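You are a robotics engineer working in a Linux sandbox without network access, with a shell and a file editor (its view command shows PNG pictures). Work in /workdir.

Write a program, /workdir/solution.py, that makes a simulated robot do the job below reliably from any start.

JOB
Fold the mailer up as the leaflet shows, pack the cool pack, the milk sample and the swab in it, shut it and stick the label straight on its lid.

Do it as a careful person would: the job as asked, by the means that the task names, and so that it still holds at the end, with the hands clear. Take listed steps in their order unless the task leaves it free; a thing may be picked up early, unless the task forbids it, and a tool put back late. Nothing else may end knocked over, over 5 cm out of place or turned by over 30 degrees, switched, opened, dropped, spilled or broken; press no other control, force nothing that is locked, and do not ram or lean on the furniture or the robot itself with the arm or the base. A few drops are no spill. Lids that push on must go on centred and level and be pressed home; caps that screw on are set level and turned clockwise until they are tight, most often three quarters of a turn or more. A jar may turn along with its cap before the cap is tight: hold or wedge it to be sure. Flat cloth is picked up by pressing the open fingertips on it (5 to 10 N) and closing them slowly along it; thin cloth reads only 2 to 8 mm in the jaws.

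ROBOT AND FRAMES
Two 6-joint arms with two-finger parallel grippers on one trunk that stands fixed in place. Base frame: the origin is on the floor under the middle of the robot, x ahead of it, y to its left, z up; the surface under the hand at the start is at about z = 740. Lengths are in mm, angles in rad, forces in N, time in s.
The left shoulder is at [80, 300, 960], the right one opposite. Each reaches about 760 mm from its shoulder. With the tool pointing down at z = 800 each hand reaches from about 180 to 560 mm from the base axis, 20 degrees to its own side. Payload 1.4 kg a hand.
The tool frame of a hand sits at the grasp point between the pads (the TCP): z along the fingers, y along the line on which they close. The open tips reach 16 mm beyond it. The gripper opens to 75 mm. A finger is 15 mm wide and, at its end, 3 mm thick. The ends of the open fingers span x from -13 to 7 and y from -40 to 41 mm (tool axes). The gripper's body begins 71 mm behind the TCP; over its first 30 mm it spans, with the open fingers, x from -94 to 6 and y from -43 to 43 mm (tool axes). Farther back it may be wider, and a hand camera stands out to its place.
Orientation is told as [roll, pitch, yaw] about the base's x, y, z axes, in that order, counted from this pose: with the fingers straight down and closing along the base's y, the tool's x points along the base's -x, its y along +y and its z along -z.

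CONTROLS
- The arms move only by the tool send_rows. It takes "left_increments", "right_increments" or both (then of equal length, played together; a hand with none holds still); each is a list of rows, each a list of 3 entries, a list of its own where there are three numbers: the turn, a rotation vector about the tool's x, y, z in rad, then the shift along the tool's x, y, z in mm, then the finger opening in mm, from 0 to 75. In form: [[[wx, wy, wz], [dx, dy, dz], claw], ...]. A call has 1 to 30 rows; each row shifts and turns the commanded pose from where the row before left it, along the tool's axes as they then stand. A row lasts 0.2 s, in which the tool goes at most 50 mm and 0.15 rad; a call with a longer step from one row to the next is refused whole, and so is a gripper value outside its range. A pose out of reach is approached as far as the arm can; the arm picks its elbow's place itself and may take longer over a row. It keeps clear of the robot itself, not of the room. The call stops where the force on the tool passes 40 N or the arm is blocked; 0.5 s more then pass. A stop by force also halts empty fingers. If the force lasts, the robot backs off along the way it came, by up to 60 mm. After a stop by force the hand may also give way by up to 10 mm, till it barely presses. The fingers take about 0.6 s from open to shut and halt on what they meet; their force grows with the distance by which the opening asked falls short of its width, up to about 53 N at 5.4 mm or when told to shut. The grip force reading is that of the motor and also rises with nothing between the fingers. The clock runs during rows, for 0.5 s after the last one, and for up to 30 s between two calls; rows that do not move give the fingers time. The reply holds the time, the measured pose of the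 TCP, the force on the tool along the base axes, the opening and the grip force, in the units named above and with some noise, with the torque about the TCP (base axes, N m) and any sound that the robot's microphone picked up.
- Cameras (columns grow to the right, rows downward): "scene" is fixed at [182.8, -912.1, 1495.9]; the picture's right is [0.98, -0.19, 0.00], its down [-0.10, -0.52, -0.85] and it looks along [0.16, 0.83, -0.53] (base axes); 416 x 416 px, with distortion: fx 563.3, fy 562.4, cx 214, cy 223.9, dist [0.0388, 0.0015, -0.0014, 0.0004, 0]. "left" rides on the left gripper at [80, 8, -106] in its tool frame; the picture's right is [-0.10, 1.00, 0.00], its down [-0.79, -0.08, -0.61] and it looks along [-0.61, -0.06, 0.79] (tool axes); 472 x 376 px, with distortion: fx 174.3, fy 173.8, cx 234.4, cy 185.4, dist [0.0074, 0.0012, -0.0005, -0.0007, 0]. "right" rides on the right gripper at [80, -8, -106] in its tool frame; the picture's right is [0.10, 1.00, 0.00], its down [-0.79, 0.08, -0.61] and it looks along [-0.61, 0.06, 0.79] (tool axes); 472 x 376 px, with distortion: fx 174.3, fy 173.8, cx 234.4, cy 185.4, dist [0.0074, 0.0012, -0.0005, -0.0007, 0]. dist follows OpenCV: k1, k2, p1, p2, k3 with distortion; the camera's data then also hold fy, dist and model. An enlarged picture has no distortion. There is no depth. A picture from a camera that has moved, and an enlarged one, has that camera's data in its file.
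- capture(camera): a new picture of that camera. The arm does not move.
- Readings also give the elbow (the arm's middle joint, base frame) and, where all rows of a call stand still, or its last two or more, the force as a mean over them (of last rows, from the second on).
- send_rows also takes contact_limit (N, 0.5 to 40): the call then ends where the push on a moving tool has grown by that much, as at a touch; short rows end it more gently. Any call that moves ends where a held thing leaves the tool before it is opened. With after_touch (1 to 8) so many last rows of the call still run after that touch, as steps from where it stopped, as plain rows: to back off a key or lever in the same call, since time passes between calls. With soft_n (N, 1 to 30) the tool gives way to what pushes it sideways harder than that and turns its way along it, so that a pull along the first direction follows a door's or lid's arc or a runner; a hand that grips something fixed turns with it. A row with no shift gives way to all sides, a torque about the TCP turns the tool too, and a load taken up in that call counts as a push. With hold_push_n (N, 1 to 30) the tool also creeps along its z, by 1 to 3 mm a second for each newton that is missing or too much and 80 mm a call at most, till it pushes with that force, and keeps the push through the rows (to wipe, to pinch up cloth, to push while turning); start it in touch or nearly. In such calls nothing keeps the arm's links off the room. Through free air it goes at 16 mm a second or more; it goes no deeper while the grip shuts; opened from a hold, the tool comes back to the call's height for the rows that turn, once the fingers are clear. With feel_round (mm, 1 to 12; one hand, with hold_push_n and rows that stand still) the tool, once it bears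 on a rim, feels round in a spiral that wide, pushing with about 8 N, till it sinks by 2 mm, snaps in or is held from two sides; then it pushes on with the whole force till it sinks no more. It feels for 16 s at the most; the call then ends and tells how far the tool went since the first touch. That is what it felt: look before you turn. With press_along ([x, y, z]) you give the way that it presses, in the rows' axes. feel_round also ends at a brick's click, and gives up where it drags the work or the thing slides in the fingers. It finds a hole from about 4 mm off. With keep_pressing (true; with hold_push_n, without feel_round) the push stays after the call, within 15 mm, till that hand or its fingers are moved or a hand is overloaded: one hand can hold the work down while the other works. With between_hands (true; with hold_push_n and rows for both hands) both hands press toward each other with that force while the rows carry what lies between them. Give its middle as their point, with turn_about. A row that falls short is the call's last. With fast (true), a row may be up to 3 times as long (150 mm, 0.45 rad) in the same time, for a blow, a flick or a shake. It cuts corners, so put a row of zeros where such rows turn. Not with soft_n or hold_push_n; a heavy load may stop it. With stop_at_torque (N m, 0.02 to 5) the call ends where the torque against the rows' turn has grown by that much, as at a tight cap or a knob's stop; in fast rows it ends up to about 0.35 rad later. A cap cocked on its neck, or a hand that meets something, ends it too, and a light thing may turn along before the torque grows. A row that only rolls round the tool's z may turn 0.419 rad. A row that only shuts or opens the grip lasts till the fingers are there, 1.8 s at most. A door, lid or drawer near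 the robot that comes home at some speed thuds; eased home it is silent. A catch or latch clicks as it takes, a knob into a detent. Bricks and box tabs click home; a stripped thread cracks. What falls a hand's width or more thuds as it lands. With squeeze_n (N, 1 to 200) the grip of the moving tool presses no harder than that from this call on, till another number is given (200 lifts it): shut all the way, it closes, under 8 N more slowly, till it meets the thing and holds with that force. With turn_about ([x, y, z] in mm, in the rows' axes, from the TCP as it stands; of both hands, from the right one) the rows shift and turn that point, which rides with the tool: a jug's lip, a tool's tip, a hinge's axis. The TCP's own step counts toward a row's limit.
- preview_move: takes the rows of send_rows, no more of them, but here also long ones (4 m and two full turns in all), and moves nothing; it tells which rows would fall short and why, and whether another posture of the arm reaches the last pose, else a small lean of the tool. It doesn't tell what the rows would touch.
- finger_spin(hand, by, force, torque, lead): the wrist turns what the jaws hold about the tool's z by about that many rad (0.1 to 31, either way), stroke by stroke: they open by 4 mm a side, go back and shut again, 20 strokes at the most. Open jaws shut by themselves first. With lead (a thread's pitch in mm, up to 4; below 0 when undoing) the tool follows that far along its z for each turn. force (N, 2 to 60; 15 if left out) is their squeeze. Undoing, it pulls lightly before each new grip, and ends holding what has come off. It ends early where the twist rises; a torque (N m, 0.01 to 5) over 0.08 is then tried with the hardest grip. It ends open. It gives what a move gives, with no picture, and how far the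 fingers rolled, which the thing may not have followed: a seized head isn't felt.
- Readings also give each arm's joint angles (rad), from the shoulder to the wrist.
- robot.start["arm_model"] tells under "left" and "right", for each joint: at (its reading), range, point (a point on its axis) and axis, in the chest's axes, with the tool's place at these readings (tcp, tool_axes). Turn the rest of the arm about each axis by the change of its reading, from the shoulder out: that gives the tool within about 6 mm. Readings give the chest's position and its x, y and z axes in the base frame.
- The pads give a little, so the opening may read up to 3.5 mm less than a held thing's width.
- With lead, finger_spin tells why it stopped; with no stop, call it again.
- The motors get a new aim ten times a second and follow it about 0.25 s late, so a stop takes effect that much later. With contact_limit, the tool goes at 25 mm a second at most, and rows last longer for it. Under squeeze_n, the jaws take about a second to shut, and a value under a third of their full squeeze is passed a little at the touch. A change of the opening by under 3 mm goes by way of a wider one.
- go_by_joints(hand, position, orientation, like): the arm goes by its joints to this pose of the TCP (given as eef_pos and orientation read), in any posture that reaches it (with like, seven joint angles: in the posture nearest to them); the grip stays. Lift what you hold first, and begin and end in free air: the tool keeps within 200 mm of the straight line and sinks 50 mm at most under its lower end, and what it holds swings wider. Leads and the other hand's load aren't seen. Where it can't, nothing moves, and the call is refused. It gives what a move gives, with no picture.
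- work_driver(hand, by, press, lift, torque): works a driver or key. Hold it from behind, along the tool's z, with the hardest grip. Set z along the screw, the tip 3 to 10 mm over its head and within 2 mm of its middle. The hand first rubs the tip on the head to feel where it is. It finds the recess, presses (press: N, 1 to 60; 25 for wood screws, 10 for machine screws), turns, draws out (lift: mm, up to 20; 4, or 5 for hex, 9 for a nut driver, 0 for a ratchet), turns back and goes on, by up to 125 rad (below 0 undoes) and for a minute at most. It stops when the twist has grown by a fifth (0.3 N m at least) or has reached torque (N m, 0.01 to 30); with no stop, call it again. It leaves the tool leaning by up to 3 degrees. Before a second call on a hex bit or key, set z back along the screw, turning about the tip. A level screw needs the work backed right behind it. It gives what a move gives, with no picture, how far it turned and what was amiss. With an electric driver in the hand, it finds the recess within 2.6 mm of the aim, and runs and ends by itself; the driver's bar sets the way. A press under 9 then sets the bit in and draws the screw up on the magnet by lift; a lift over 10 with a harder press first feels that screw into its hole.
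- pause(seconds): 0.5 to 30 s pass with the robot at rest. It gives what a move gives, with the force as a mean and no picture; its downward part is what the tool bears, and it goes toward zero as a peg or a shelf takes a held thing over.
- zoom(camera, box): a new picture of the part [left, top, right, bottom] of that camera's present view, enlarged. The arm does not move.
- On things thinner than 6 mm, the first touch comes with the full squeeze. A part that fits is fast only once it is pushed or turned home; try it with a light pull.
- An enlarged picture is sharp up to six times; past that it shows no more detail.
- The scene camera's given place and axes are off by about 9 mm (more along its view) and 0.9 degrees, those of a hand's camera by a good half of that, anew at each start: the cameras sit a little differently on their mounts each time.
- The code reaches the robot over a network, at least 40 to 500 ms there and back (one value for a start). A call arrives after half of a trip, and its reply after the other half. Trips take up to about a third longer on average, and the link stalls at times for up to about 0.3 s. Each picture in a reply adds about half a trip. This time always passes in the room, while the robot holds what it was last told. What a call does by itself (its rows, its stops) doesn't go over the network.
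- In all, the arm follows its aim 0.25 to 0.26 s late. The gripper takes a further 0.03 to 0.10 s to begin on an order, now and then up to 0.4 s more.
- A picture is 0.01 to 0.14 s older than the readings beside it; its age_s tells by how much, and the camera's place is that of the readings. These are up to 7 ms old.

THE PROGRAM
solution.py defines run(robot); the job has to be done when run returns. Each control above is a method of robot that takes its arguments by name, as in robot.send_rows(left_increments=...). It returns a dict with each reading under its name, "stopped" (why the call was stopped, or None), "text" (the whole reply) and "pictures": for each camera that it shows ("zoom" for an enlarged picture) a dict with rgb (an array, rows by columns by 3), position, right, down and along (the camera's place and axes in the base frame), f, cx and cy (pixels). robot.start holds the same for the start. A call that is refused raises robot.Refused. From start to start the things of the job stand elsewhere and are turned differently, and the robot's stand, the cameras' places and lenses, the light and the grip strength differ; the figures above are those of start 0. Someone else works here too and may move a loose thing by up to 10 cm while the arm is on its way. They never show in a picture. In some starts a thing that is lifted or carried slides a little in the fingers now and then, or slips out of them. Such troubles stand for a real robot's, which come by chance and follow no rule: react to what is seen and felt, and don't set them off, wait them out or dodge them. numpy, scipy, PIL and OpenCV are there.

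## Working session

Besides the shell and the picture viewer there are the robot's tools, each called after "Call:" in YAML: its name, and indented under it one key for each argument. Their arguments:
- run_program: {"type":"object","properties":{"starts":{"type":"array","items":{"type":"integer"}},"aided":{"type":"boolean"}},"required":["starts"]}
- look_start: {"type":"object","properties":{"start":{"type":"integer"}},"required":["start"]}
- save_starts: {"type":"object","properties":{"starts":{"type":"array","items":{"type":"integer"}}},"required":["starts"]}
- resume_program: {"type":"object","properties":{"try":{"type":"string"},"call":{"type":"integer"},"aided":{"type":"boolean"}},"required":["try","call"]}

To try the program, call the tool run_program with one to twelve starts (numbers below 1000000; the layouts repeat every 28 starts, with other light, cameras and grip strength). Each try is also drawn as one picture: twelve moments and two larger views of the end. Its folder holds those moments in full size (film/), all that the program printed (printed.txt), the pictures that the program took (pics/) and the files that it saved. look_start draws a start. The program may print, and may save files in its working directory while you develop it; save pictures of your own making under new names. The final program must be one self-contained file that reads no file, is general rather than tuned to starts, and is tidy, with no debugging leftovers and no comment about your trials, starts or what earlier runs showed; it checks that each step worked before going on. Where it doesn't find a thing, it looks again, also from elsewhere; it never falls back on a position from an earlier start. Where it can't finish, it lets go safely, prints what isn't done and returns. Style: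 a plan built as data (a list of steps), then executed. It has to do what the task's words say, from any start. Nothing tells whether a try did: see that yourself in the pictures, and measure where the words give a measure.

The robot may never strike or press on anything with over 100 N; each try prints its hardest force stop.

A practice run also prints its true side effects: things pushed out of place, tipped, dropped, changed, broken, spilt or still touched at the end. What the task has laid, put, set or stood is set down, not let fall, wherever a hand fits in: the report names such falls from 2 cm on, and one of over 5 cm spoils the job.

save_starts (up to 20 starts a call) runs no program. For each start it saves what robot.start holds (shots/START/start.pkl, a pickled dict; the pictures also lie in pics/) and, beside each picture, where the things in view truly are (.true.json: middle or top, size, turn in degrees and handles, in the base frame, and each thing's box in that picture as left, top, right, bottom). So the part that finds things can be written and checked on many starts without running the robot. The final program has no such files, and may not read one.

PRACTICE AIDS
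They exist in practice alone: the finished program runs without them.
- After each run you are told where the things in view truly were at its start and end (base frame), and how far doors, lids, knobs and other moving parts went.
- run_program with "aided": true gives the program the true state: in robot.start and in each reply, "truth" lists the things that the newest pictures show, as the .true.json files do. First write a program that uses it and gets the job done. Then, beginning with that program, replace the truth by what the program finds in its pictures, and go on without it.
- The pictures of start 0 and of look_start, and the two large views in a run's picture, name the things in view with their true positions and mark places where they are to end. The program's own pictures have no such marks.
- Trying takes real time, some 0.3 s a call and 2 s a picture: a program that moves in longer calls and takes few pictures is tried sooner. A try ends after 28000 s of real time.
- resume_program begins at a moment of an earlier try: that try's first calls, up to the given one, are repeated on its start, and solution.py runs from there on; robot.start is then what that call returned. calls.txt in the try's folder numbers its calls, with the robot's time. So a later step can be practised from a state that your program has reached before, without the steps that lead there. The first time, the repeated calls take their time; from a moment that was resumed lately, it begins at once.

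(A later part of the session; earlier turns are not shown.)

```bash
cd /workdir; ls; wc -l src/*; cat solution.py; ls runs | tail -30
```

```text
dev
pics
runs
shots
solution.py
src
src_old
start0
tmp
   151 src/a_geometry.py
   188 src/b_arm.py
   167 src/c_mailer.py
    49 src/c_things.py
   205 src/d_rig.py
   327 src/e_vision.py
   223 src/f_bench.py
   326 src/g_hands.py
   327 src/h_job.py
    50 src/i_plan.py
  2013 total
import sys; sys.path.insert(0,'/workdir/dev')
from h import *
@guarded
def run(robot):
    play_plan(begin(robot,cls=Watch))
048_start22
049_start22
050_start22
051_start22
052_start22
055_start18
055_start2
055_start20
055_start22
055_start25
055_start9
056_start19
056_start25
056_start5
056_start9
057_start19
057_start25
057_start5
057_start9
058_start25
059_start0
059_start1
059_start13
059_start19
059_start25
059_start3
059_start4
059_start5
059_start7
059_start9
```

```bash
cd /workdir; cat src/g_hands.py
```

```text
# ---------------------------------------------------------------- handling

def together(*entries):
    """Poses that the hands take at one time: (side, fingertips' place, stance, opening), in the mailer's frame."""
    return [[(side, pose(p, R), grip) for side, p, R, grip in entries]]


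def poses(*entries):
    """Poses that the hands take one after the other."""
    return [together(entry)[0] for entry in entries]


WORK_PLACES = sorted(lattice((280, -30, -15), (460, 135, 45), 5)[::2, ::3].reshape(-1, 3).tolist(),
                     key=lambda p: abs(p[0] - 375) / 6 + abs(p[1] - 10) / 10 + abs(p[2]))
OUTER, INNER = 1, -1
SLIDE_LOSS = 0.14   # the share of its way by which the mailer lags behind the fingers
SPARE_PLACES = lattice((260, 200), (560, 400), 20).reshape(-1, 2)


class Hands(Bench):
    """Ways of pressing, lifting, folding, sliding and carrying; places are in the mailer's frame."""

    def where(self, arm):
        return inverse(self.box.place) @ self.rig.tip(arm)

    def aimed(self, arm):
        return inverse(self.box.place) @ arm.aim

    def go(self, arm, path, step=30):
        self.rig.move({arm: path}, self.box.place, step)

    def both(self, first, second, pairs, step):
        self.rig.move(dict(zip((first, second), zip(*pairs))), self.box.place, step)

    def reach(self, arm, p, R, grip=0):
        self.travel(arm, self.box.place @ pose(p, R), grip)
        arm.engaged = True

    def press(self, arm, p, R, force):
        """Sets the shut fingertips on p and presses down."""
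        self.reach(arm, p + 14 * UP, R)
        self.go(arm, [At(p), At(p - 2 * UP, push=-force * UP)], 6)

    def lift_off(self, arm, height=25):
        p = self.aimed(arm)[:3, 3]
        self.go(arm, [At(p + 2 * UP, push=NONE), At(p + height * UP)], 15)
        arm.engaged = False

    def pinch(self, arm, p, R, depth=35, grip=26):
        """Grips a panel from its edge."""
        self.reach(arm, p - depth * R[:, 2], R, grip)
        self.go(arm, [At(p), At(grip=0), At(), At(), At()], 10)
        if self.rig.width(arm) < 0.8:
            raise Trouble(f"the {arm.name} hand missed the card")

    def release(self, arm, grip=24, depth=40):
        """Opens the fingers and draws them back along themselves."""
        M = self.aimed(arm)
        self.go(arm, [At(grip=grip, push=NONE), At(), At(), At(M[:3, 3] - depth * M[:3, 2] + 10 * UP)], 12)
        arm.engaged = False

    def let_go(self):
        """Frees both hands from whatever they are at."""
        for arm in self.arm.values():
            if arm.engaged:
                arm.load, width = NO_POINTS, self.rig.width(arm)
                with suppress(Trouble):
                    self.release(arm, min(width + 16, 75) if width > 0.8 else 0, 50)
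                arm.engaged = False

    # ------------------------------------------------------------ folding

    def settle(self, arm, p, along):
        """Makes up for what the soft arm has fallen short of p along a direction."""
        for _ in range(2):
            short = (p - self.where(arm)[:3, 3]) @ along
            if short < 1:
                break
            self.go(arm, [At(self.aimed(arm)[:3, 3] + along * min(short, 8)), At()], 6)

    def prise(self, arm, holder, out, hinge, reach, R, grip, top):
        """Lifts an edge off the table: the outer finger's pad thrusts against it and rises with it.

        A lift that slips still leaves the edge a little higher, for a deeper bite at the next.
        """
        weight = holder.push @ self.box.place[:3, :3]
        hinge = hinge - R[:, 1] * np.sign(R[:, 1] @ out) * grip / 2
        edge = hinge + out * reach

        def at(z):
            force = np.interp(z / reach, [0.3, 0.75], [thrust, 3.5])
            p = hinge + out * (np.sqrt(reach ** 2 - z ** 2) - 0.45 * force) + UP * z
            down = max(force * (z / reach - 0.2), 0) if z else 4.5
            return At(p, push=-out * force - UP * down), At(push=weight + 0.6 * force * out)

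        self.reach(arm, edge + 7 * out + 14 * UP, R, grip)
        for thrust in (7, 7, 10, 10):
            self.go(arm, [At(edge + 7 * out + UP), At(edge + 6 * out, push=-6 * UP),
                          At(edge, push=-2 * out - 4.5 * UP)], 5)
            self.both(arm, holder, [at(z) for z in (0, 0, *np.arange(0.5, 6, 0.7), 8, 11, 14, 14, 14)], 8)
            if held := (self.where(arm)[:3, 3] - at(14)[0].p) @ out > -7:
                self.both(arm, holder, [at(z) for z in spaced(14, top, 3.5)] + [(At(), At())] * 4, 8)
            p = self.aimed(arm)[:3, 3]
            self.both(arm, holder, [(At(p + 8 * out, push=NONE), At(push=weight)),
                                    (At(vec(*(edge + 9 * out)[:2], p[2])), At())], 8)
            if held:
                break
        self.lift_off(holder)
        self.lift_off(arm, 30)

    def touching(self, arm, box, flap, spot, R, bite=0, grip=0, finger=OUTER):
        """Where the fingertips just bear on the outside of a flap; if they are open, one of them does.

        A flap that still slopes outward is pushed by its edge, which clings to the
        finger: the tips then keep bite below it.
        """
        panel, F = PANELS[flap], box.frame(flap)
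        side = finger * np.sign(R[:, 1] @ panel.out)
        points = (arm.FINGERS[side, True] if grip else arm.fingers(0, fine=True)) @ R.T
        aside = -side * R[:, 1] * grip / 2
        if bite and F[:3, :3] @ panel.out @ panel.out > 0:
            shift = (points[abs(points[:, 2] - bite) < 1.2] @ -panel.out).max()
            return apply(F, vec(*spot, 0) + panel.out * bite) - UP * bite + panel.out * shift + aside
        p = apply(F, (*spot, 0))
        points = apply(inverse(F), p + points)
        return p - F[:3, 2] * points[within(panel.outline, points), 2].max() + aside

    def bearing(self, arm, flap, angle, spot, R, grip, rest, bite):
        """The waypoint that holds a flap at this angle against its crease."""
        panel, box = PANELS[flap], self.box.bent({flap: angle})
        F = box.frame(flap)[:3, :3]
        sprung = 0 if rest is None else np.clip(angle - rest + 4, 0, 10 + 0.36 * angle)
        force = CREASE_STIFFNESS * panel.crease * sprung / ((vec(*spot, 0) - panel.hinge) @ panel.out)
        push = force * F @ (UP - panel.out * (np.interp(angle, [30, 70, 90], [2, 1, 0]) if bite else 0))
        return At(self.touching(arm, box, flap, spot, R, bite, grip) + push * (0.4, 0.4, 0.1), R, grip, push)

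    def crease(self, arm, flap, spot, stance_at, peak, bite=0, dwell=6, run_up=9, grip_at=lambda angle: 0):
        """Pushes a flap round to peak, holds it there and lets it spring back."""
        rest = self.box.angles[flap]
        start, sprung = max(rest, 18) if bite else rest, max(0.6 * peak, min(rest, peak))

        def at(angle, loaded=True):
            return self.bearing(arm, flap, angle, spot, stance_at(angle), grip_at(angle), rest if loaded else None, bite)

        first = at(start, False)
        back = PANELS[flap].out if bite and rest < 90 else -self.box.frame(flap)[:3, 2]
        self.reach(arm, first.p + run_up * back + UP * max(14 - first.p[2], 0), first.R, first.grip)
        self.expect(flap, sprung, -30, 130)
        self.go(arm, [At(first.p + 9 * back), first] + [at(a) for a in spaced(start, peak, 8)[1:]] + [At()], 8)
        self.settle(arm, at(peak).p, unit(at(peak).push))
        self.rig.wait(dwell)
        self.go(arm, [at(a, False) for a in spaced(peak, max(peak * 0.55 - 12, rest - 5), 12)], 12)

    # ------------------------------------------------------------ sliding the mailer

    def fixture_gap(self):
        """A measure of how far the mailer, as it is folded now, would be from the leaflet and the feeder."""
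        footprint, things = self.box.footprint(40), self.fixtures()
        things = cKDTree(things[things[:, 2] < TABLE + 15, :2])
        return lambda place: min(things.query(apply(place, footprint)[:, :2], distance_upper_bound=30)[0].min(), 30)

    def work_place(self, needs):
        """Where the mailer should lie for the hands to take these poses: where it is, if that will do."""
        gap, lying, things = self.fixture_gap(), self.box.footprint(8), cKDTree(self.fixtures())

        def margins(place):
            yield (apply(place, lying)[:, 0].min() - self.edge) / 4
            yield gap(place) - 10
            for moment in needs:
                links = None
                for s, tip, grip in moment:
                    arm, tip = self.arm[s], place @ tip
                    yield arm.slack(arm.joints(tip @ inverse(TCP_TO_TIP)), grip).min()
                    yield arm.gap(tip, grip, things) - 12
                    if links is not None:
                        yield (arm.link_gap(tip, links) - LINK_GAP) / 2
                    links = arm.links(tip)

        best, most = self.box.place, min(margins(self.box.place)) + 3
        for place in (on_table(*numbers) for numbers in WORK_PLACES if most < 3):
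            if all(margin > most + 0.5 for margin in margins(place)):
                best, most = place, min(margins(place))
        return best

    def slide_route(self, goal):
        """Places from here to goal, 20 degrees apart at most, that swerve round the fixtures."""
        gap, start = self.fixture_gap(), self.box.place
        swerves = sorted(lattice((-150, -150, 0), (150, 150, 0), 10).reshape(-1, 3), key=norm)
        short, routes = wrap(heading(goal) - heading(start)), []
        for turn in (short, short - 360 * np.sign(short)) if abs(short) > 120 else (short,):
            route, cost = [], abs(turn)
            for t in np.linspace(0, 1, 2 + int(max(abs(turn) / 20, norm((goal - start)[:3, 3]) / 80)))[1:-1]:
                place = on_table(*(start + (goal - start) * t)[:2, 3], heading(start) + turn * t)
                swerve = next((swerve for swerve in swerves if gap(pose(swerve) @ place) > 16), swerves[-1])
                route, cost = route + [pose(swerve) @ place], cost + norm(swerve)
            routes.append((cost, route + [goal]))
        return min(routes, key=lambda found: found[0])[1]

    def slide(self, route):
        """Slides the mailer through these places under two fingertips."""
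        angles, yaw = self.box.angles, wrap(heading(blend(self.box.place, route[-1], 0.5)))
        spot = vec(0, 106, CARD) if angles["outer", 1] < 30 else vec(0, 86, 63) if angles["lid"] < 60 else vec(0, 66, 64)
        turn, lean = about(UP, -yaw * (abs(yaw) > 35)), -np.clip((self.box.place[0, 3] - 400) / 7, 0, 20)
        grips = {arm: pose(turn @ (spot * (1, s, 1)), turn @ stance(0, lean, 14 * s)) for s, arm in self.arm.items()}
        for arm, grip in grips.items():
            self.press(arm, grip[:3, 3] + UP, grip[:3, :3], 5)
        paths, places = {arm: [] for arm in grips}, [self.box.place] + route
        places[-1] = blend(places[-2], places[-1], 1 + SLIDE_LOSS)
        for here, there in zip(places, places[1:]):
            for arm, grip in grips.items():
                A, B = here @ grip, there @ grip
                paths[arm] += [At(A[:3, 3] - UP, push=3 * unit(B[:3, 3] - A[:3, 3]) - 5 * UP), At(B[:3, 3] - UP, B[:3, :3])]
        self.rig.move({arm: path + [At(push=-4 * UP)] for arm, path in paths.items()}, step=8)
        self.box.place = route[-1]
        for arm in grips:
            self.lift_off(arm)
        self.look(far=32)

    def make_ready(self, needs):
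        """Brings the mailer to where the hands can take these poses, with nothing in their way."""
        for _ in range(10):
            goal = self.work_place(needs)
            route = [] if goal is self.box.place else self.slide_route(goal)
            self.clear_away([self.box.place] + route)
            if not route:
                return
            self.slide(route[:2] if abs(wrap(heading(goal) - heading(self.box.place))) > 45 else route)
        raise Trouble("the mailer won't slide to where it can be worked on")

    # ------------------------------------------------------------ carrying

    def clear_away(self, places):
        """Sets aside the items that would be in the way of the mailer at any of these places."""
        footprint = self.box.footprint(70)
        swept = np.vstack([apply(place, footprint) for place in places])

        def gap(name, place):
            return cKDTree(swept[:, :2]).query(apply(place, ITEMS[name].points())[:, :2])[0].min()

        for name, place in list(self.items.items()):
            if gap(name, place) < 35:
                if better := [spare for spare in self.spare_places(name, swept) if gap(name, spare) > gap(name, place) + 15]:
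                    self.carry(name, better)

    def spare_places(self, name, swept):
        """Free places for an item, well off the points swept; the best come first."""
        others = [apply(place, ITEMS[other].points()) for other, place in self.items.items() if other != name]
        swept, others = cKDTree(swept[:, :2]), cKDTree(np.vstack(others + [self.fixtures()])[:, :2])

        def cost(place):
            points = apply(place, ITEMS[name].points()[::4])[:, :2]
            gaps = swept.query(points)[0].min(), others.query(points)[0].min(), points[:, 0].min() - self.edge
            return (vec(65, 45, 25) - gaps).clip(0) @ (20, 100, 50) + place[1, 3] + abs(place[0, 3] - 400) / 2

        return sorted((on_table(x, y, 0) for x, y in SPARE_PLACES), key=cost)[:40]

    def grasp_for(self, name, goals):
        """The roomiest grip that takes an item from where it lies and sets it down at the first goal it can."""
        item, arm, things = ITEMS[name], self.left, self.obstacles(name)
        tall = cKDTree(things[things[:, 2] > TABLE + 70])
        around = cKDTree(things[things[:, 2] > TABLE + 1])
        grasps, takes = item.grasps(), {}

        def tightness(tip, grip, rise, low):
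            path = [pose(UP * height) @ tip for height in (0, rise / 2, rise)]
            if not all(arm.reaches(M, 4, grip) for M in path[::2]):
                return np.inf
            return sum(max(0, room - min(arm.gap(M, grip, near) for M in path))
                       for near, room in ((low, 10), (tall, 26)))

        for goal in goals:
            best, least, inside = None, 30, cKDTree(things[things[:, 2] > goal[2, 3] + 1])
            for number, (grasp, cost) in enumerate(grasps):
                if cost < least and number not in takes:
                    takes[number] = cost + tightness(self.items[name] @ grasp, item.width + 20, 60, around)
                for turn in item.turns if takes.get(number, np.inf) < least else ():
                    put = goal @ pose(R=about(UP, turn))
                    total = takes[number] + tightness(put @ grasp, item.width + 8, 76, inside)
                    if total < least:
                        best, least = (grasp, put), total - 0.5
            if best:
                return best
        raise Trouble(f"there is no way to grip the {name}")

    def approach(self, name, goals):
        """Brings the open hand over an item, and makes sure from there that it still lies so."""
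        item, arm = ITEMS[name], self.left
        for _ in range(3):
            self.items[name] = self.inspect(arm, name, self.items[name])
            grasp, put = self.grasp_for(name, goals)
            self.travel(arm, pose(60 * UP) @ self.items[name] @ grasp, item.width + 20)
            view = self.view(arm, apply(self.items[name], block(150, 110, 30, 60)))
            place, score = fit_marks([view], item.marks, self.items[name], (3, 2, 1))
            if score > 0.4 and norm((place - self.items[name])[:3, 3]) < 12:
                self.items[name] = blend(place, self.items[name], 0.3)
                return grasp, put
        raise Trouble(f"the {name} isn't where it was seen")

    def holds(self, name):
        return abs(self.rig.width(self.left) - ITEMS[name].width) < 7

    def carry(self, name, goals):
        """Picks an item up and sets it down at one of the goals; if it slips out, it is picked up anew."""
        item, arm, rig = ITEMS[name], self.left, self.rig
        for _ in range(4):
            grasp, put = self.approach(name, goals)
            take, place = self.items[name] @ grasp, put @ grasp
            arm.engaged = True
            rig.move({arm: [At(take[:3, 3], take[:3, :3]), At(), At(grip=item.width), At(grip=0), At(), At(), At()]},
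                     step=8, squeeze_n=25)
            rig.move({arm: [At(take[:3, 3] + 25 * UP)]}, step=12)
            if self.holds(name):
                arm.load = apply(inverse(grasp), item.points())
                over = pose((*place[:2, 3], TABLE + (78 if put[2, 3] > TABLE + 1 else 20) + grasp[2, 3]), place[:3, :3])
                self.travel(arm, over, 0, but=name)
            if delivered := self.holds(name):
                rig.move({arm: [At(place[:3, 3] + 8 * UP), At()]}, step=10)
                rig.move({arm: [At(place[:3, 3], push=-3 * UP), At()]}, step=3)
                self.items[name] = put
            arm.load, here = NO_POINTS, arm.aim[:3, 3]
            rig.move({arm: [At(grip=item.width + 8, push=NONE), At(), At()]}, squeeze_n=200)
            rig.move({arm: [At(here + 20 * UP), At(vec(*here[:2], max(here[2] + 20, TABLE + 85)))]}, step=12)
            arm.engaged = False
            if delivered:
                return
        raise Trouble(f"the {name} keeps slipping")
```

```bash
cd /workdir; cat src/h_job.py src/i_plan.py
```

```text
# ---------------------------------------------------------------- the steps

class Job(Hands):
    """The steps of the job.  Each goes on from what is seen, and raises Trouble unless it has worked."""

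    def check(self, flap, least):
        self.look()
        if self.box.angles[flap] < least:
            raise Trouble(f"the {title(flap)} stands at only {self.box.angles[flap]:.0f} degrees")

    def rise(self, flap, u, v):
        """How high over the table a point of a flap is."""
        return apply(self.box.frame(flap), (u, v, 0))[2]

    def check_raised(self, flap, u, v):
        self.look()
        if self.rise(flap, u, v) < 12:
            raise Trouble(f"the {title(flap)} still lies on the table")

    def lift_front(self):
        if self.rise("front", -120, 0) < 12:
            self.press(self.left, vec(15, 5, 2.5), stance(-25, 10, 33), 15)
            self.expect("front", 15, 0, 45)
            self.prise(self.right, self.left, -U, vec(-59, -55, 0), 61, stance(90, -8, -8), 72, 44)
            self.check_raised("front", -120, 0)

    def fold_front(self):
        def leaning(angle):
            return stance(90, np.interp(angle, [20, 50, 110, 140], [-8, -11, -11, -5]), -np.clip((angle - 70) / 2.5, 0, 25))

        self.press(self.left, vec(35, 38, 2.5), stance(-50, 0, 20), 18)
        self.go(self.left, [At(push=-18 * UP - 4 * U)])
        self.crease(self.right, "front", (-106, -55), leaning, 151, 14,
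                    grip_at=lambda angle: np.interp(angle, [35, 85], [72, 26]))
        for s in (1, -1):
            self.expect(("front ear", s), -28, -50, 10)
        self.lift_off(self.right, 45)
        self.lift_off(self.left)
        self.check("front", 72)

    def fold_front_ear(self, s):
        arm, holder, ear = self.arm[s], self.arm[-s], ("front ear", s)
        self.press(holder, vec(30, -70 * s, 2.5), stance(20 * s, 0, -25 * s), 10)
        self.crease(arm, ear, (-97, 128 * s), lambda a: stance(s * np.interp(a, [0, 140], [55, -45]), 0, 12 * s), 150)
        self.lift_off(arm, 50)
        self.lift_off(holder)
        self.expect("front", self.box.angles["front"], 50, 110)
        self.check(ear, 76)

    def right_front(self):
        """Stands the front wall upright, which folding its ears has bent back."""
        if self.box.angles["front"] < 85:
            self.press(self.left, vec(35, 38, 2.5), stance(-50, 0, 20), 12)
            self.crease(self.right, "front", (-106, -55), lambda a: stance(90, -11, -10), 97, 0, 0.5)
            self.expect("front", 88, 60, 110)
            self.lift_off(self.right, 45)
            self.lift_off(self.left)
            self.check("front", 83)

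    def lift_back_ear(self, s):
        arm, holder, ear = self.arm[s], self.arm[-s], ("back ear", s)
        if self.rise(ear, 85, 143.5 * s) < 12:
            self.press(holder, vec(80, -15 * s, 2.5), stance(0, -10, -12 * s), 15)
            self.expect(ear, 15, 0, 45)
            self.prise(arm, holder, V * s, vec(85, 87.6 * s, 0), 56, stance(0, 0, 10 * s), 44, 40)
            self.check_raised(ear, 85, 143.5 * s)

    def fold_back_ear(self, s):
        arm, holder, ear = self.arm[s], self.arm[-s], ("back ear", s)
        self.press(holder, vec(80, -15 * s, 2.5), stance(0, -10, -12 * s), 15)
        self.crease(arm, ear, (85, 130.5 * s), lambda a: stance(0, -5, s * np.clip(a / 4, 3, 25)), 150, 13)
        self.lift_off(arm, 45)
        self.lift_off(holder)
        self.check(ear, 76)

    def expect_strip(self, s, likely, others):
        """Notes the shape that a side's strip is likely to have, and those it may have instead."""
        self.box.angles.update(zip(strip(s), likely))
        self.unsure.update({name: [] for name in strip(s)})
        self.unsure["outer", s] = [dict(zip(strip(s), shape)) for shape in [likely] + others]

    def lift_side(self, s):
        arm, holder, flap = self.arm[s], self.arm[-s], ("inner", s)
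        if self.rise(flap, 0, 219.5 * s) < 12:
            self.press(holder, vec(0, -20 * s, 2.5), stance(0, 0, -10 * s), 15)
            self.expect_strip(s, (0, 14, 3), STRIP_LIFTED)
            self.prise(arm, holder, V * s, vec(0, 149.5 * s, 0), 70, stance(0, 0, 8 * s), 56, 55)
            self.check_raised(flap, 0, 219.5 * s)

    def swing_back(self, s, start, end, lean):
        """Turns the back wall up by one of its ears, gripped firmly; the other hand hands it over."""
        arm, partner, ear = self.arm[s], self.arm[-s], ("back ear", s)

        def at(angle):
            F = self.box.bent({ear: 90, "back": angle}).frame(ear)
            return At(apply(F, (95, 124 * s, CARD / 2)), stance(0, lean + start - angle + 3 * s))

        self.pinch(arm, at(start).p, at(start).R, 32, 36)
        if partner.engaged:
            self.shift_held(BOX_POSES)
            self.release(partner)
        self.go(arm, [at(a) for a in spaced(start, end, 4)[1:]] + [At(push=-2 * UP)], 8)
        self.box.angles.update({ear: 90, "back": end})

    def shift_held(self, needs):
        """While both hands hold the mailer, takes it to where these poses can be reached."""
        goal = self.work_place(needs)
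        if goal is not self.box.place:
            grips = {arm: self.aimed(arm) for arm in self.arm.values()}
            self.rig.move({arm: [At(M[:3, 3], M[:3, :3]), At()] for arm, M in grips.items()}, goal, 6)
            self.box.place = goal

    def raise_back(self):
        """Leaves the left hand holding the back wall up by its ear."""
        if self.box.angles["back"] < 25:
            self.swing_back(-1, self.box.angles["back"], 45, np.clip((350 - self.box.place[0, 3]) / 2, 0, 30))
        self.swing_back(1, self.box.angles["back"], 90, 0)
        hinge, M = vec(59, 87.6, 0), self.aimed(self.left)
        self.go(self.left, [At(hinge + about(UP, -15) @ (M[:3, 3] - hinge), about(UP, -15) @ M[:3, :3]),
                            At(push=-6 * UP), At()], 8)
        self.box.angles["back ear", 1] = 75
        self.expect("back", 88, 30, 100)

    def stroke(self, s, keys):
        """Waypoints that push a side's strip through shapes, each with the finger's bite and lean."""
        def at(outer, top, inner, bite, grip, lean, across, down):
            box, R = self.box.bent(dict(zip(strip(s), (outer, top, inner)))), stance(0, lean)
            push = -s * V * across - UP * down
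            p = self.touching(self.arm[s], box, ("inner", s), (-8, (219.5 - bite) * s), R, bite, grip, INNER)
            return At(p + push * (0.4, 0.4, 0.1), R, grip, push)

        return [at(*key) for a, b in zip(keys, keys[1:]) for key in np.linspace(a, b, 5)[:-1]] + [at(*keys[-1])]

    def stand_strip(self, s):
        arm, rest = self.arm[s], [self.box.angles[name] for name in strip(s)]
        bite = np.clip(self.rise(("inner", s), 0, 219.5 * s) - 2, 8, 19)
        path = self.stroke(s, [(*rest, bite, 0, -5, 1.5, 0), (6, 30, 22, bite, 0, -10, 2.5, 0),
                               (25, 36, 30, bite, 0, -18, 1.3, 0), (50, 45, 28, bite, 0, -26, 1, 0),
                               (80, 52, 22, bite, 0, -32, 1, 1)])
        self.reach(arm, path[0].p + 10 * s * V + 14 * UP, path[0].R)
        self.expect_strip(s, (44, 31, 5), STRIP_LIFTED + STRIP_SPRUNG)
        self.go(arm, [At(path[0].p + 10 * s * V)] + path, 8)
        self.rig.wait(2)
        self.go(arm, [At(at.p + 6 * UP, push=NONE) for at in path[:9:-2]] + [At(path[10].p + 25 * s * V + 6 * UP)], 12)

    def roll_strip(self, s):
        arm = self.arm[s]
        path = self.stroke(s, [(40, 28, 10, 33, 40, -26, 0, 0), (65, 42, 20, 33, 46, -30, 2, 0.5),
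                               (88, 58, 30, 32, 54, -32, 3, 3), (90, 70, 50, 27, 53, -32, 1, 4),
                               (90, 78, 68, 21, 38, -32, -1, 5), (90, 86, 82, 14, 22, -32, 0, 6)])
        if not arm.engaged:
            self.reach(arm, path[0].p + 30 * s * V, path[0].R, 40)
        self.expect_strip(s, STRIP_LOCKED, STRIP_SPRUNG)
        self.go(arm, [At(path[0].p + 10 * s * V, path[0].R, 40)] + path, 8)

    def lock_strip(self, s, clicks):
        """Wipes down the double wall while pinching it, till its tabs click; then presses them home."""
        arm = self.arm[s]
        for lean, tightest, force in [(5, 9, 6), (8, 7, 10), (3, 5, 14), (8, 9, 4), (5, 5, 10)]:
            if self.rig.clicks < clicks:
                self.go(arm, [At(vec(-8, 86.5 * s, 26), stance(0, -32, -lean * s), 21, NONE)], 8)
                self.go(arm, [At(vec(-8, 87 * s, 23), push=-force * UP), At(vec(-8, 87 * s, 12), grip=tightest), At(), At(),
                              At(vec(-8, 87 * s, 7), grip=15), At()], 1.2)
        self.go(arm, [At(vec(-8, 87 * s, 16), stance(0, -32), 22, NONE), At(vec(-8, 86 * s, 76))], 12)
        self.go(arm, [At(grip=3), At(), At(vec(-8, 85.5 * s, 67))], 5)
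        self.go(arm, [At(vec(-8, 85.5 * s, 62), push=-16 * UP), At(), At()], 5)
        self.lift_off(arm)

    def close_side(self, s):
        """Rolls a side wall over its ears, while the other hand holds the mailer."""
        holder, clicks = self.arm[-s], self.rig.clicks + 2
        if self.box.angles["outer", s] < 78:
            if s < 0:
                self.raise_back()
                self.look()
            else:
                self.pinch(holder, vec(-60, -35, 38), stance(90, -2, -40))
                self.go(holder, [At(push=-4 * UP)])
            if self.box.angles["outer", s] < 20 and self.box.angles["inner", s] < 25:
                self.stand_strip(s)
            self.roll_strip(s)
            self.lock_strip(s, clicks)
            self.release(holder)
            self.check(("outer", s), 78)
        self.box.angles.update(zip(strip(s), STRIP_LOCKED))

    def pack(self, name):
        """Puts an item in; one that lies awkwardly is first set down nearer, for another grip."""
        for _ in range(2):
            goal = self.box.place @ PACKED[name]
            self.carry(name, [goal] + self.spare_places(name, self.box.points()))
            if norm((self.items[name] - goal)[:3, 3]) < 1:
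                place, score = fit_marks(self.look(), ITEMS[name].marks[:1], self.items[name], (6, 3))
                place = inverse(self.box.place) @ place
                if score > 0.2 and (abs(place[:2, 3]) < (40, 62)).all():
                    self.packed[name] = place
                    del self.items[name]
                    return
        raise Trouble(f"the {name} isn't in the box")

    def lid_stance(self, s):
        return stance(-90 * s, (90 - self.box.angles["back"] - self.box.angles["lid"]) * 1.4, 45 * s)

    def fold_wing(self, s):
        arm, holder = self.arm[s], self.arm[-s]
        self.pinch(holder, apply(self.box.frame("lid"), (218, -47 * s, CARD / 2)), self.lid_stance(-s), 70, 40)
        self.crease(arm, ("wing", s), (190, 120 * s),
                    lambda a: stance(-90 * s, np.interp(a, [0, 160], [15, -20]), 45 * s), 142, run_up=24)
        self.release(arm, 0, 50)
        self.release(holder, 40, 80)
        self.expect("lid", self.box.angles["lid"], -25, 40)
        self.check(("wing", s), 72)

    def back_up(self):
        """Sets the right fingertips behind the back wall, so that the box can't slide away.

        Returns their waypoint for each force that they have to take.
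        """
        R = stance(0, 22, -58)
        p = self.touching(self.right, self.box, "back", (103, -8), R)
        self.reach(self.right, p + 20 * U, R)
        self.go(self.right, [At(p)], 6)
        return lambda force: At(p - 0.4 * force * U, push=-force * U)

    def back_off(self):
        self.go(self.right, [At(self.aimed(self.right)[:3, 3] + 20 * U, push=NONE)], 8)
        self.right.engaged = False

    def fold_tuck(self):
        arm, rest, peak = self.left, self.box.angles["tuck"], 86
        grip = pose((260, 20, CARD / 2), self.box.frame("lid")[:3, :3].T @ self.lid_stance(1))
        backing = self.back_up()

        def at(angle, force):
            M = self.box.bent({"tuck": angle}).frame("tuck") @ grip
            return At(M[:3, 3] + 0.4 * force * U, M[:3, :3], 0, force * U), backing(force)

        self.pinch(arm, *at(rest, 0)[0][:2], 65, 40)
        self.expect("tuck", 0.6 * peak, 0, 90)
        self.both(arm, self.right, [at(a, 0.4 + a / 90) for a in spaced(rest, peak, 6)] + [(At(), At())] * 25
                  + [at(a, 0) for a in spaced(peak, 0.6 * peak, 6)], 20)
        self.release(arm, 24, 65)
        self.back_off()
        self.expect("lid", self.box.angles["lid"], -25, 40)
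        self.check("tuck", 38)

    def shut_lid(self):
        """Straddles the lid's front edge: one finger steers the tuck in, the other keeps the lid down."""
        arm, rest = self.left, self.box.angles["tuck"]
        rise = 180 - self.box.angles["back"] - self.box.angles["lid"]
        backing = self.back_up()

        def at(rise, tuck, free, force, down):
            box = self.box.bent({"lid": 180 - self.box.angles["back"] - rise, "tuck": tuck})
            near, far = apply(box.frame("tuck"), (273, -8, 0)), apply(box.frame("lid"), (203, -8, 0))
            lean = np.degrees(np.arctan2(near[2] - far[2], far[0] - near[0]))
            tilt = about(V, np.interp(free, [0, 1], [min(lean, -10), -10]))
            grip = np.interp(free, [0, 1], [norm(far - near), 66])
            p = near + tilt[:, 0] * grip / 2 if lean > -10 else far - tilt[:, 0] * grip / 2
            return At(p + 0.4 * force * U, tilt @ about(U, -25) @ stance(-90), grip, force * U - down * UP), backing(force)

        keys = [(rise + 10, rest, 0, 0, 0), (rise - 10, rest + 5, 0, 0, 0.5), (68, rest + 10, 0, 0, 1),
                (52, 68, 0, 0.3, 1.5), (45, 80, 0, 1.5, 1), (41, 95, 0, 2.5, 1), (39, 108, 0, 3.5, 1),
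                (30, 109, 0, 3.5, 1), (23, 106, 0, 2.5, 2), (20, 104, 1, 0, 2), (10, 100, 1, 0, 3),
                (0, 95, 1, 0, 5), (-3, 92, 1, 0, 9)]
        pairs = [at(*key) for a, b in zip(keys, keys[1:]) for key in np.linspace(a, b, 4)[:-1]] + [at(*keys[-1])]
        self.reach(arm, *pairs[0][0][:3])
        self.expect("lid", 180 - self.box.angles["back"], -10, 105)
        self.expect("tuck", 85, 40, 110)
        self.both(arm, self.right, pairs, 8)
        self.rig.wait(3)
        self.back_off()
        self.lift_off(arm, 50)
        self.check("lid", 172 - self.box.angles["back"])

    def label_stance(self):
        """The pinch on the label's free end, with the camera on the side that leaves the arm more room."""
        def room(R):
            return min(self.right.slack(self.right.posture(self.label @ pose(p, R)), 36).min()
                       for p in (vec(-29, 0, 2) - 35 * R[:, 2], vec(15, 0, 90)))

        usual, other = (about(V, -40) @ stance(yaw) for yaw in (90, -90))
        return usual if room(usual) > min(room(other), 2) else other

    def stick_label(self):
        arm, rig, start, end = self.right, self.rig, vec(-29, 0, 2), vec(-26, -10, 63)
        self.label = self.inspect(arm, "label", self.label)
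        R, slope = self.label_stance(), vec(1 - cos(55), 0, sin(55))
        self.make_ready(poses((-1, end + 17 * slope, R, 10), (-1, end + 77 * slope + 22 * UP, R, 0),
                              (-1, end + vec(-55, 0, 30), R, 10), (1, (-28, -10, 61), stance(-90, 0, 25), 0)))
        self.travel(arm, self.label @ pose(start - 35 * R[:, 2], R), 36)
        arm.engaged = True
        rig.move({arm: [At(start), At(), At(vec(-25, 0, 15), grip=14), At(grip=0), At(), At(), At()]}, self.label, 5)
        rig.move({arm: [At(vec(-32, 0, 0) + far * slope) for far in spaced(20, 110, 10)]}, self.label, 5)
        arm.load = lattice((0, -30, 0), (80, 30, 0), 10).reshape(-1, 3) @ about(V, 65).T @ R
        path = [At(end + far * slope) for far in spaced(77, 17, 6)] + [At(push=-UP)]
        self.reach(arm, path[0].p + 22 * UP, R)
        self.go(arm, path, 5)
        arm.load = NO_POINTS
        self.press(self.left, vec(15, -10, 62), stance(-90, 12, 35), 8)
        p = self.aimed(arm)[:3, 3]
        self.go(arm, [At(grip=10), At(), At(), At(p - 12 * U - 3 * UP), At(p - 30 * U - 3 * UP), At(p - 60 * U + 20 * UP)], 4)
        arm.engaged = False
        self.lift_off(self.left)
        self.press(self.left, vec(-28, -10, 61), stance(-90, 0, 25), 8)
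        self.lift_off(self.left)

    def stand_back(self):
        self.let_go()
        for arm in self.arm.values():
            with suppress(Trouble):
                self.park(arm)

    def perform(self, step):
        """Does a step, and after a mishap looks again and does it anew.  Tells whether it worked."""
        for attempt in range(TRIES):
            try:
                if attempt and self.leaflet is not None:
                    self.let_go()
                    self.look(far=32)
                if step.needs:
                    self.make_ready(step.needs)
                step.action(self, *step.arguments)
                return True
            except Trouble as trouble:
                print(f"Trying to {step.words}: {trouble}.")
        return False
# ---------------------------------------------------------------- the plan

Step = namedtuple("Step", "words action arguments needs", defaults=[(), ()])
TRIES = 4
SIDES = {1: "left", -1: "right"}

FRONT_POSES = together((-1, (-94, -55, 44), stance(90, -8, -8), 72), (1, (15, 5, 2), stance(-25, 10, 33), 0))
UPRIGHT_POSES = poses((-1, (-85, -55, 47), stance(90, -11, -10), 0), (1, (35, 38, 16), stance(-50, 0, 20), 0))
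FRONT_EAR_POSES = {s: poses((s, (-101, 111 * s, 40), stance(55 * s, 0, 12 * s), 0),
                            (-s, (30, -70 * s, 16), stance(20 * s, 0, -25 * s), 0)) for s in SIDES}
BACK_EAR_POSES = {s: poses((s, (85, 154 * s, 14), stance(0, -5, 4 * s), 0),
                           (-s, (80, -15 * s, 16), stance(0, -10, -12 * s), 0)) for s in SIDES}
STRIP_POSES = {s: poses((s, (0, 201 * s, 14), stance(0, 0, 8 * s), 56),
                        (-s, (0, -20 * s, 16), stance(0, 0, -10 * s), 0)) for s in SIDES}
BACK_POSES = poses((-1, (93, -88, 70), stance(0, -3), 36), (-1, (85, -88, 60), stance(0, -25), 0),
                   (1, (85, 88, 90), stance(0, 3), 36))
ROLL_POSES = {s: poses((s, (-8, 80 * s, 57), stance(0, -32), 53), (s, (-8, 235 * s, 14), stance(0, -5), 0))
              for s in SIDES}
LID_POSES = poses((-1, (87, -8, 45), stance(0, 22, -58), 0), (1, (94, -8, 211), stance(-90, -10, 25), 64),
                  (1, (-54, -8, 63), stance(-90, -10, 25), 66), (1, (68, 66, 248), stance(-90, 3, 45), 40),
                  *[(s, (92, 120 * s, 131), stance(-90 * s, 15, 45 * s), 0) for s in SIDES])
BOX_POSES = poses((1, (23, 94, 37), stance(-10, -42, 9), 0)) + ROLL_POSES[-1] + ROLL_POSES[1] + LID_POSES

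PLAN = [
    Step("measure the arms against the blank", Job.calibrate_arms),
    Step("find the things on the table", Job.survey_table),
    Step("lift the front wall off the table", Job.lift_front, (), FRONT_POSES),
    Step("fold the front wall up", Job.fold_front, (), FRONT_POSES),
    *[Step(f"fold the {SIDES[s]} front ear in", Job.fold_front_ear, (s,), FRONT_EAR_POSES[s]) for s in SIDES],
    Step("stand the front wall upright", Job.right_front, (), UPRIGHT_POSES),
    *[Step(f"{verb} the {SIDES[s]} back ear", action, (s,), BACK_EAR_POSES[s])
      for s in SIDES for verb, action in (("lift", Job.lift_back_ear), ("fold", Job.fold_back_ear))],
    *[Step(f"lift the {SIDES[s]} side off the table", Job.lift_side, (s,), STRIP_POSES[s]) for s in SIDES],
    Step("raise the back wall and roll the right side over its ears", Job.close_side, (-1,), BACK_POSES),
    Step("roll the left side over its ears", Job.close_side, (1,), ROLL_POSES[1][:1]),
    *[Step(f"pack the {name}", Job.pack, (name,)) for name in ITEMS],
    *[Step(f"fold the lid's {SIDES[s]} wing", Job.fold_wing, (s,), LID_POSES) for s in SIDES],
    Step("fold the tuck flap", Job.fold_tuck, (), LID_POSES),
    Step("shut the lid", Job.shut_lid, (), LID_POSES),
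    Step("stick the label on the lid", Job.stick_label),
]


def run(robot):
    job = Job(robot)
    for number, step in enumerate(PLAN):
        if not job.perform(step):
            print("Not done: " + "; ".join(step.words for step in PLAN[number:]) + ".")
            break
    job.stand_back()
```

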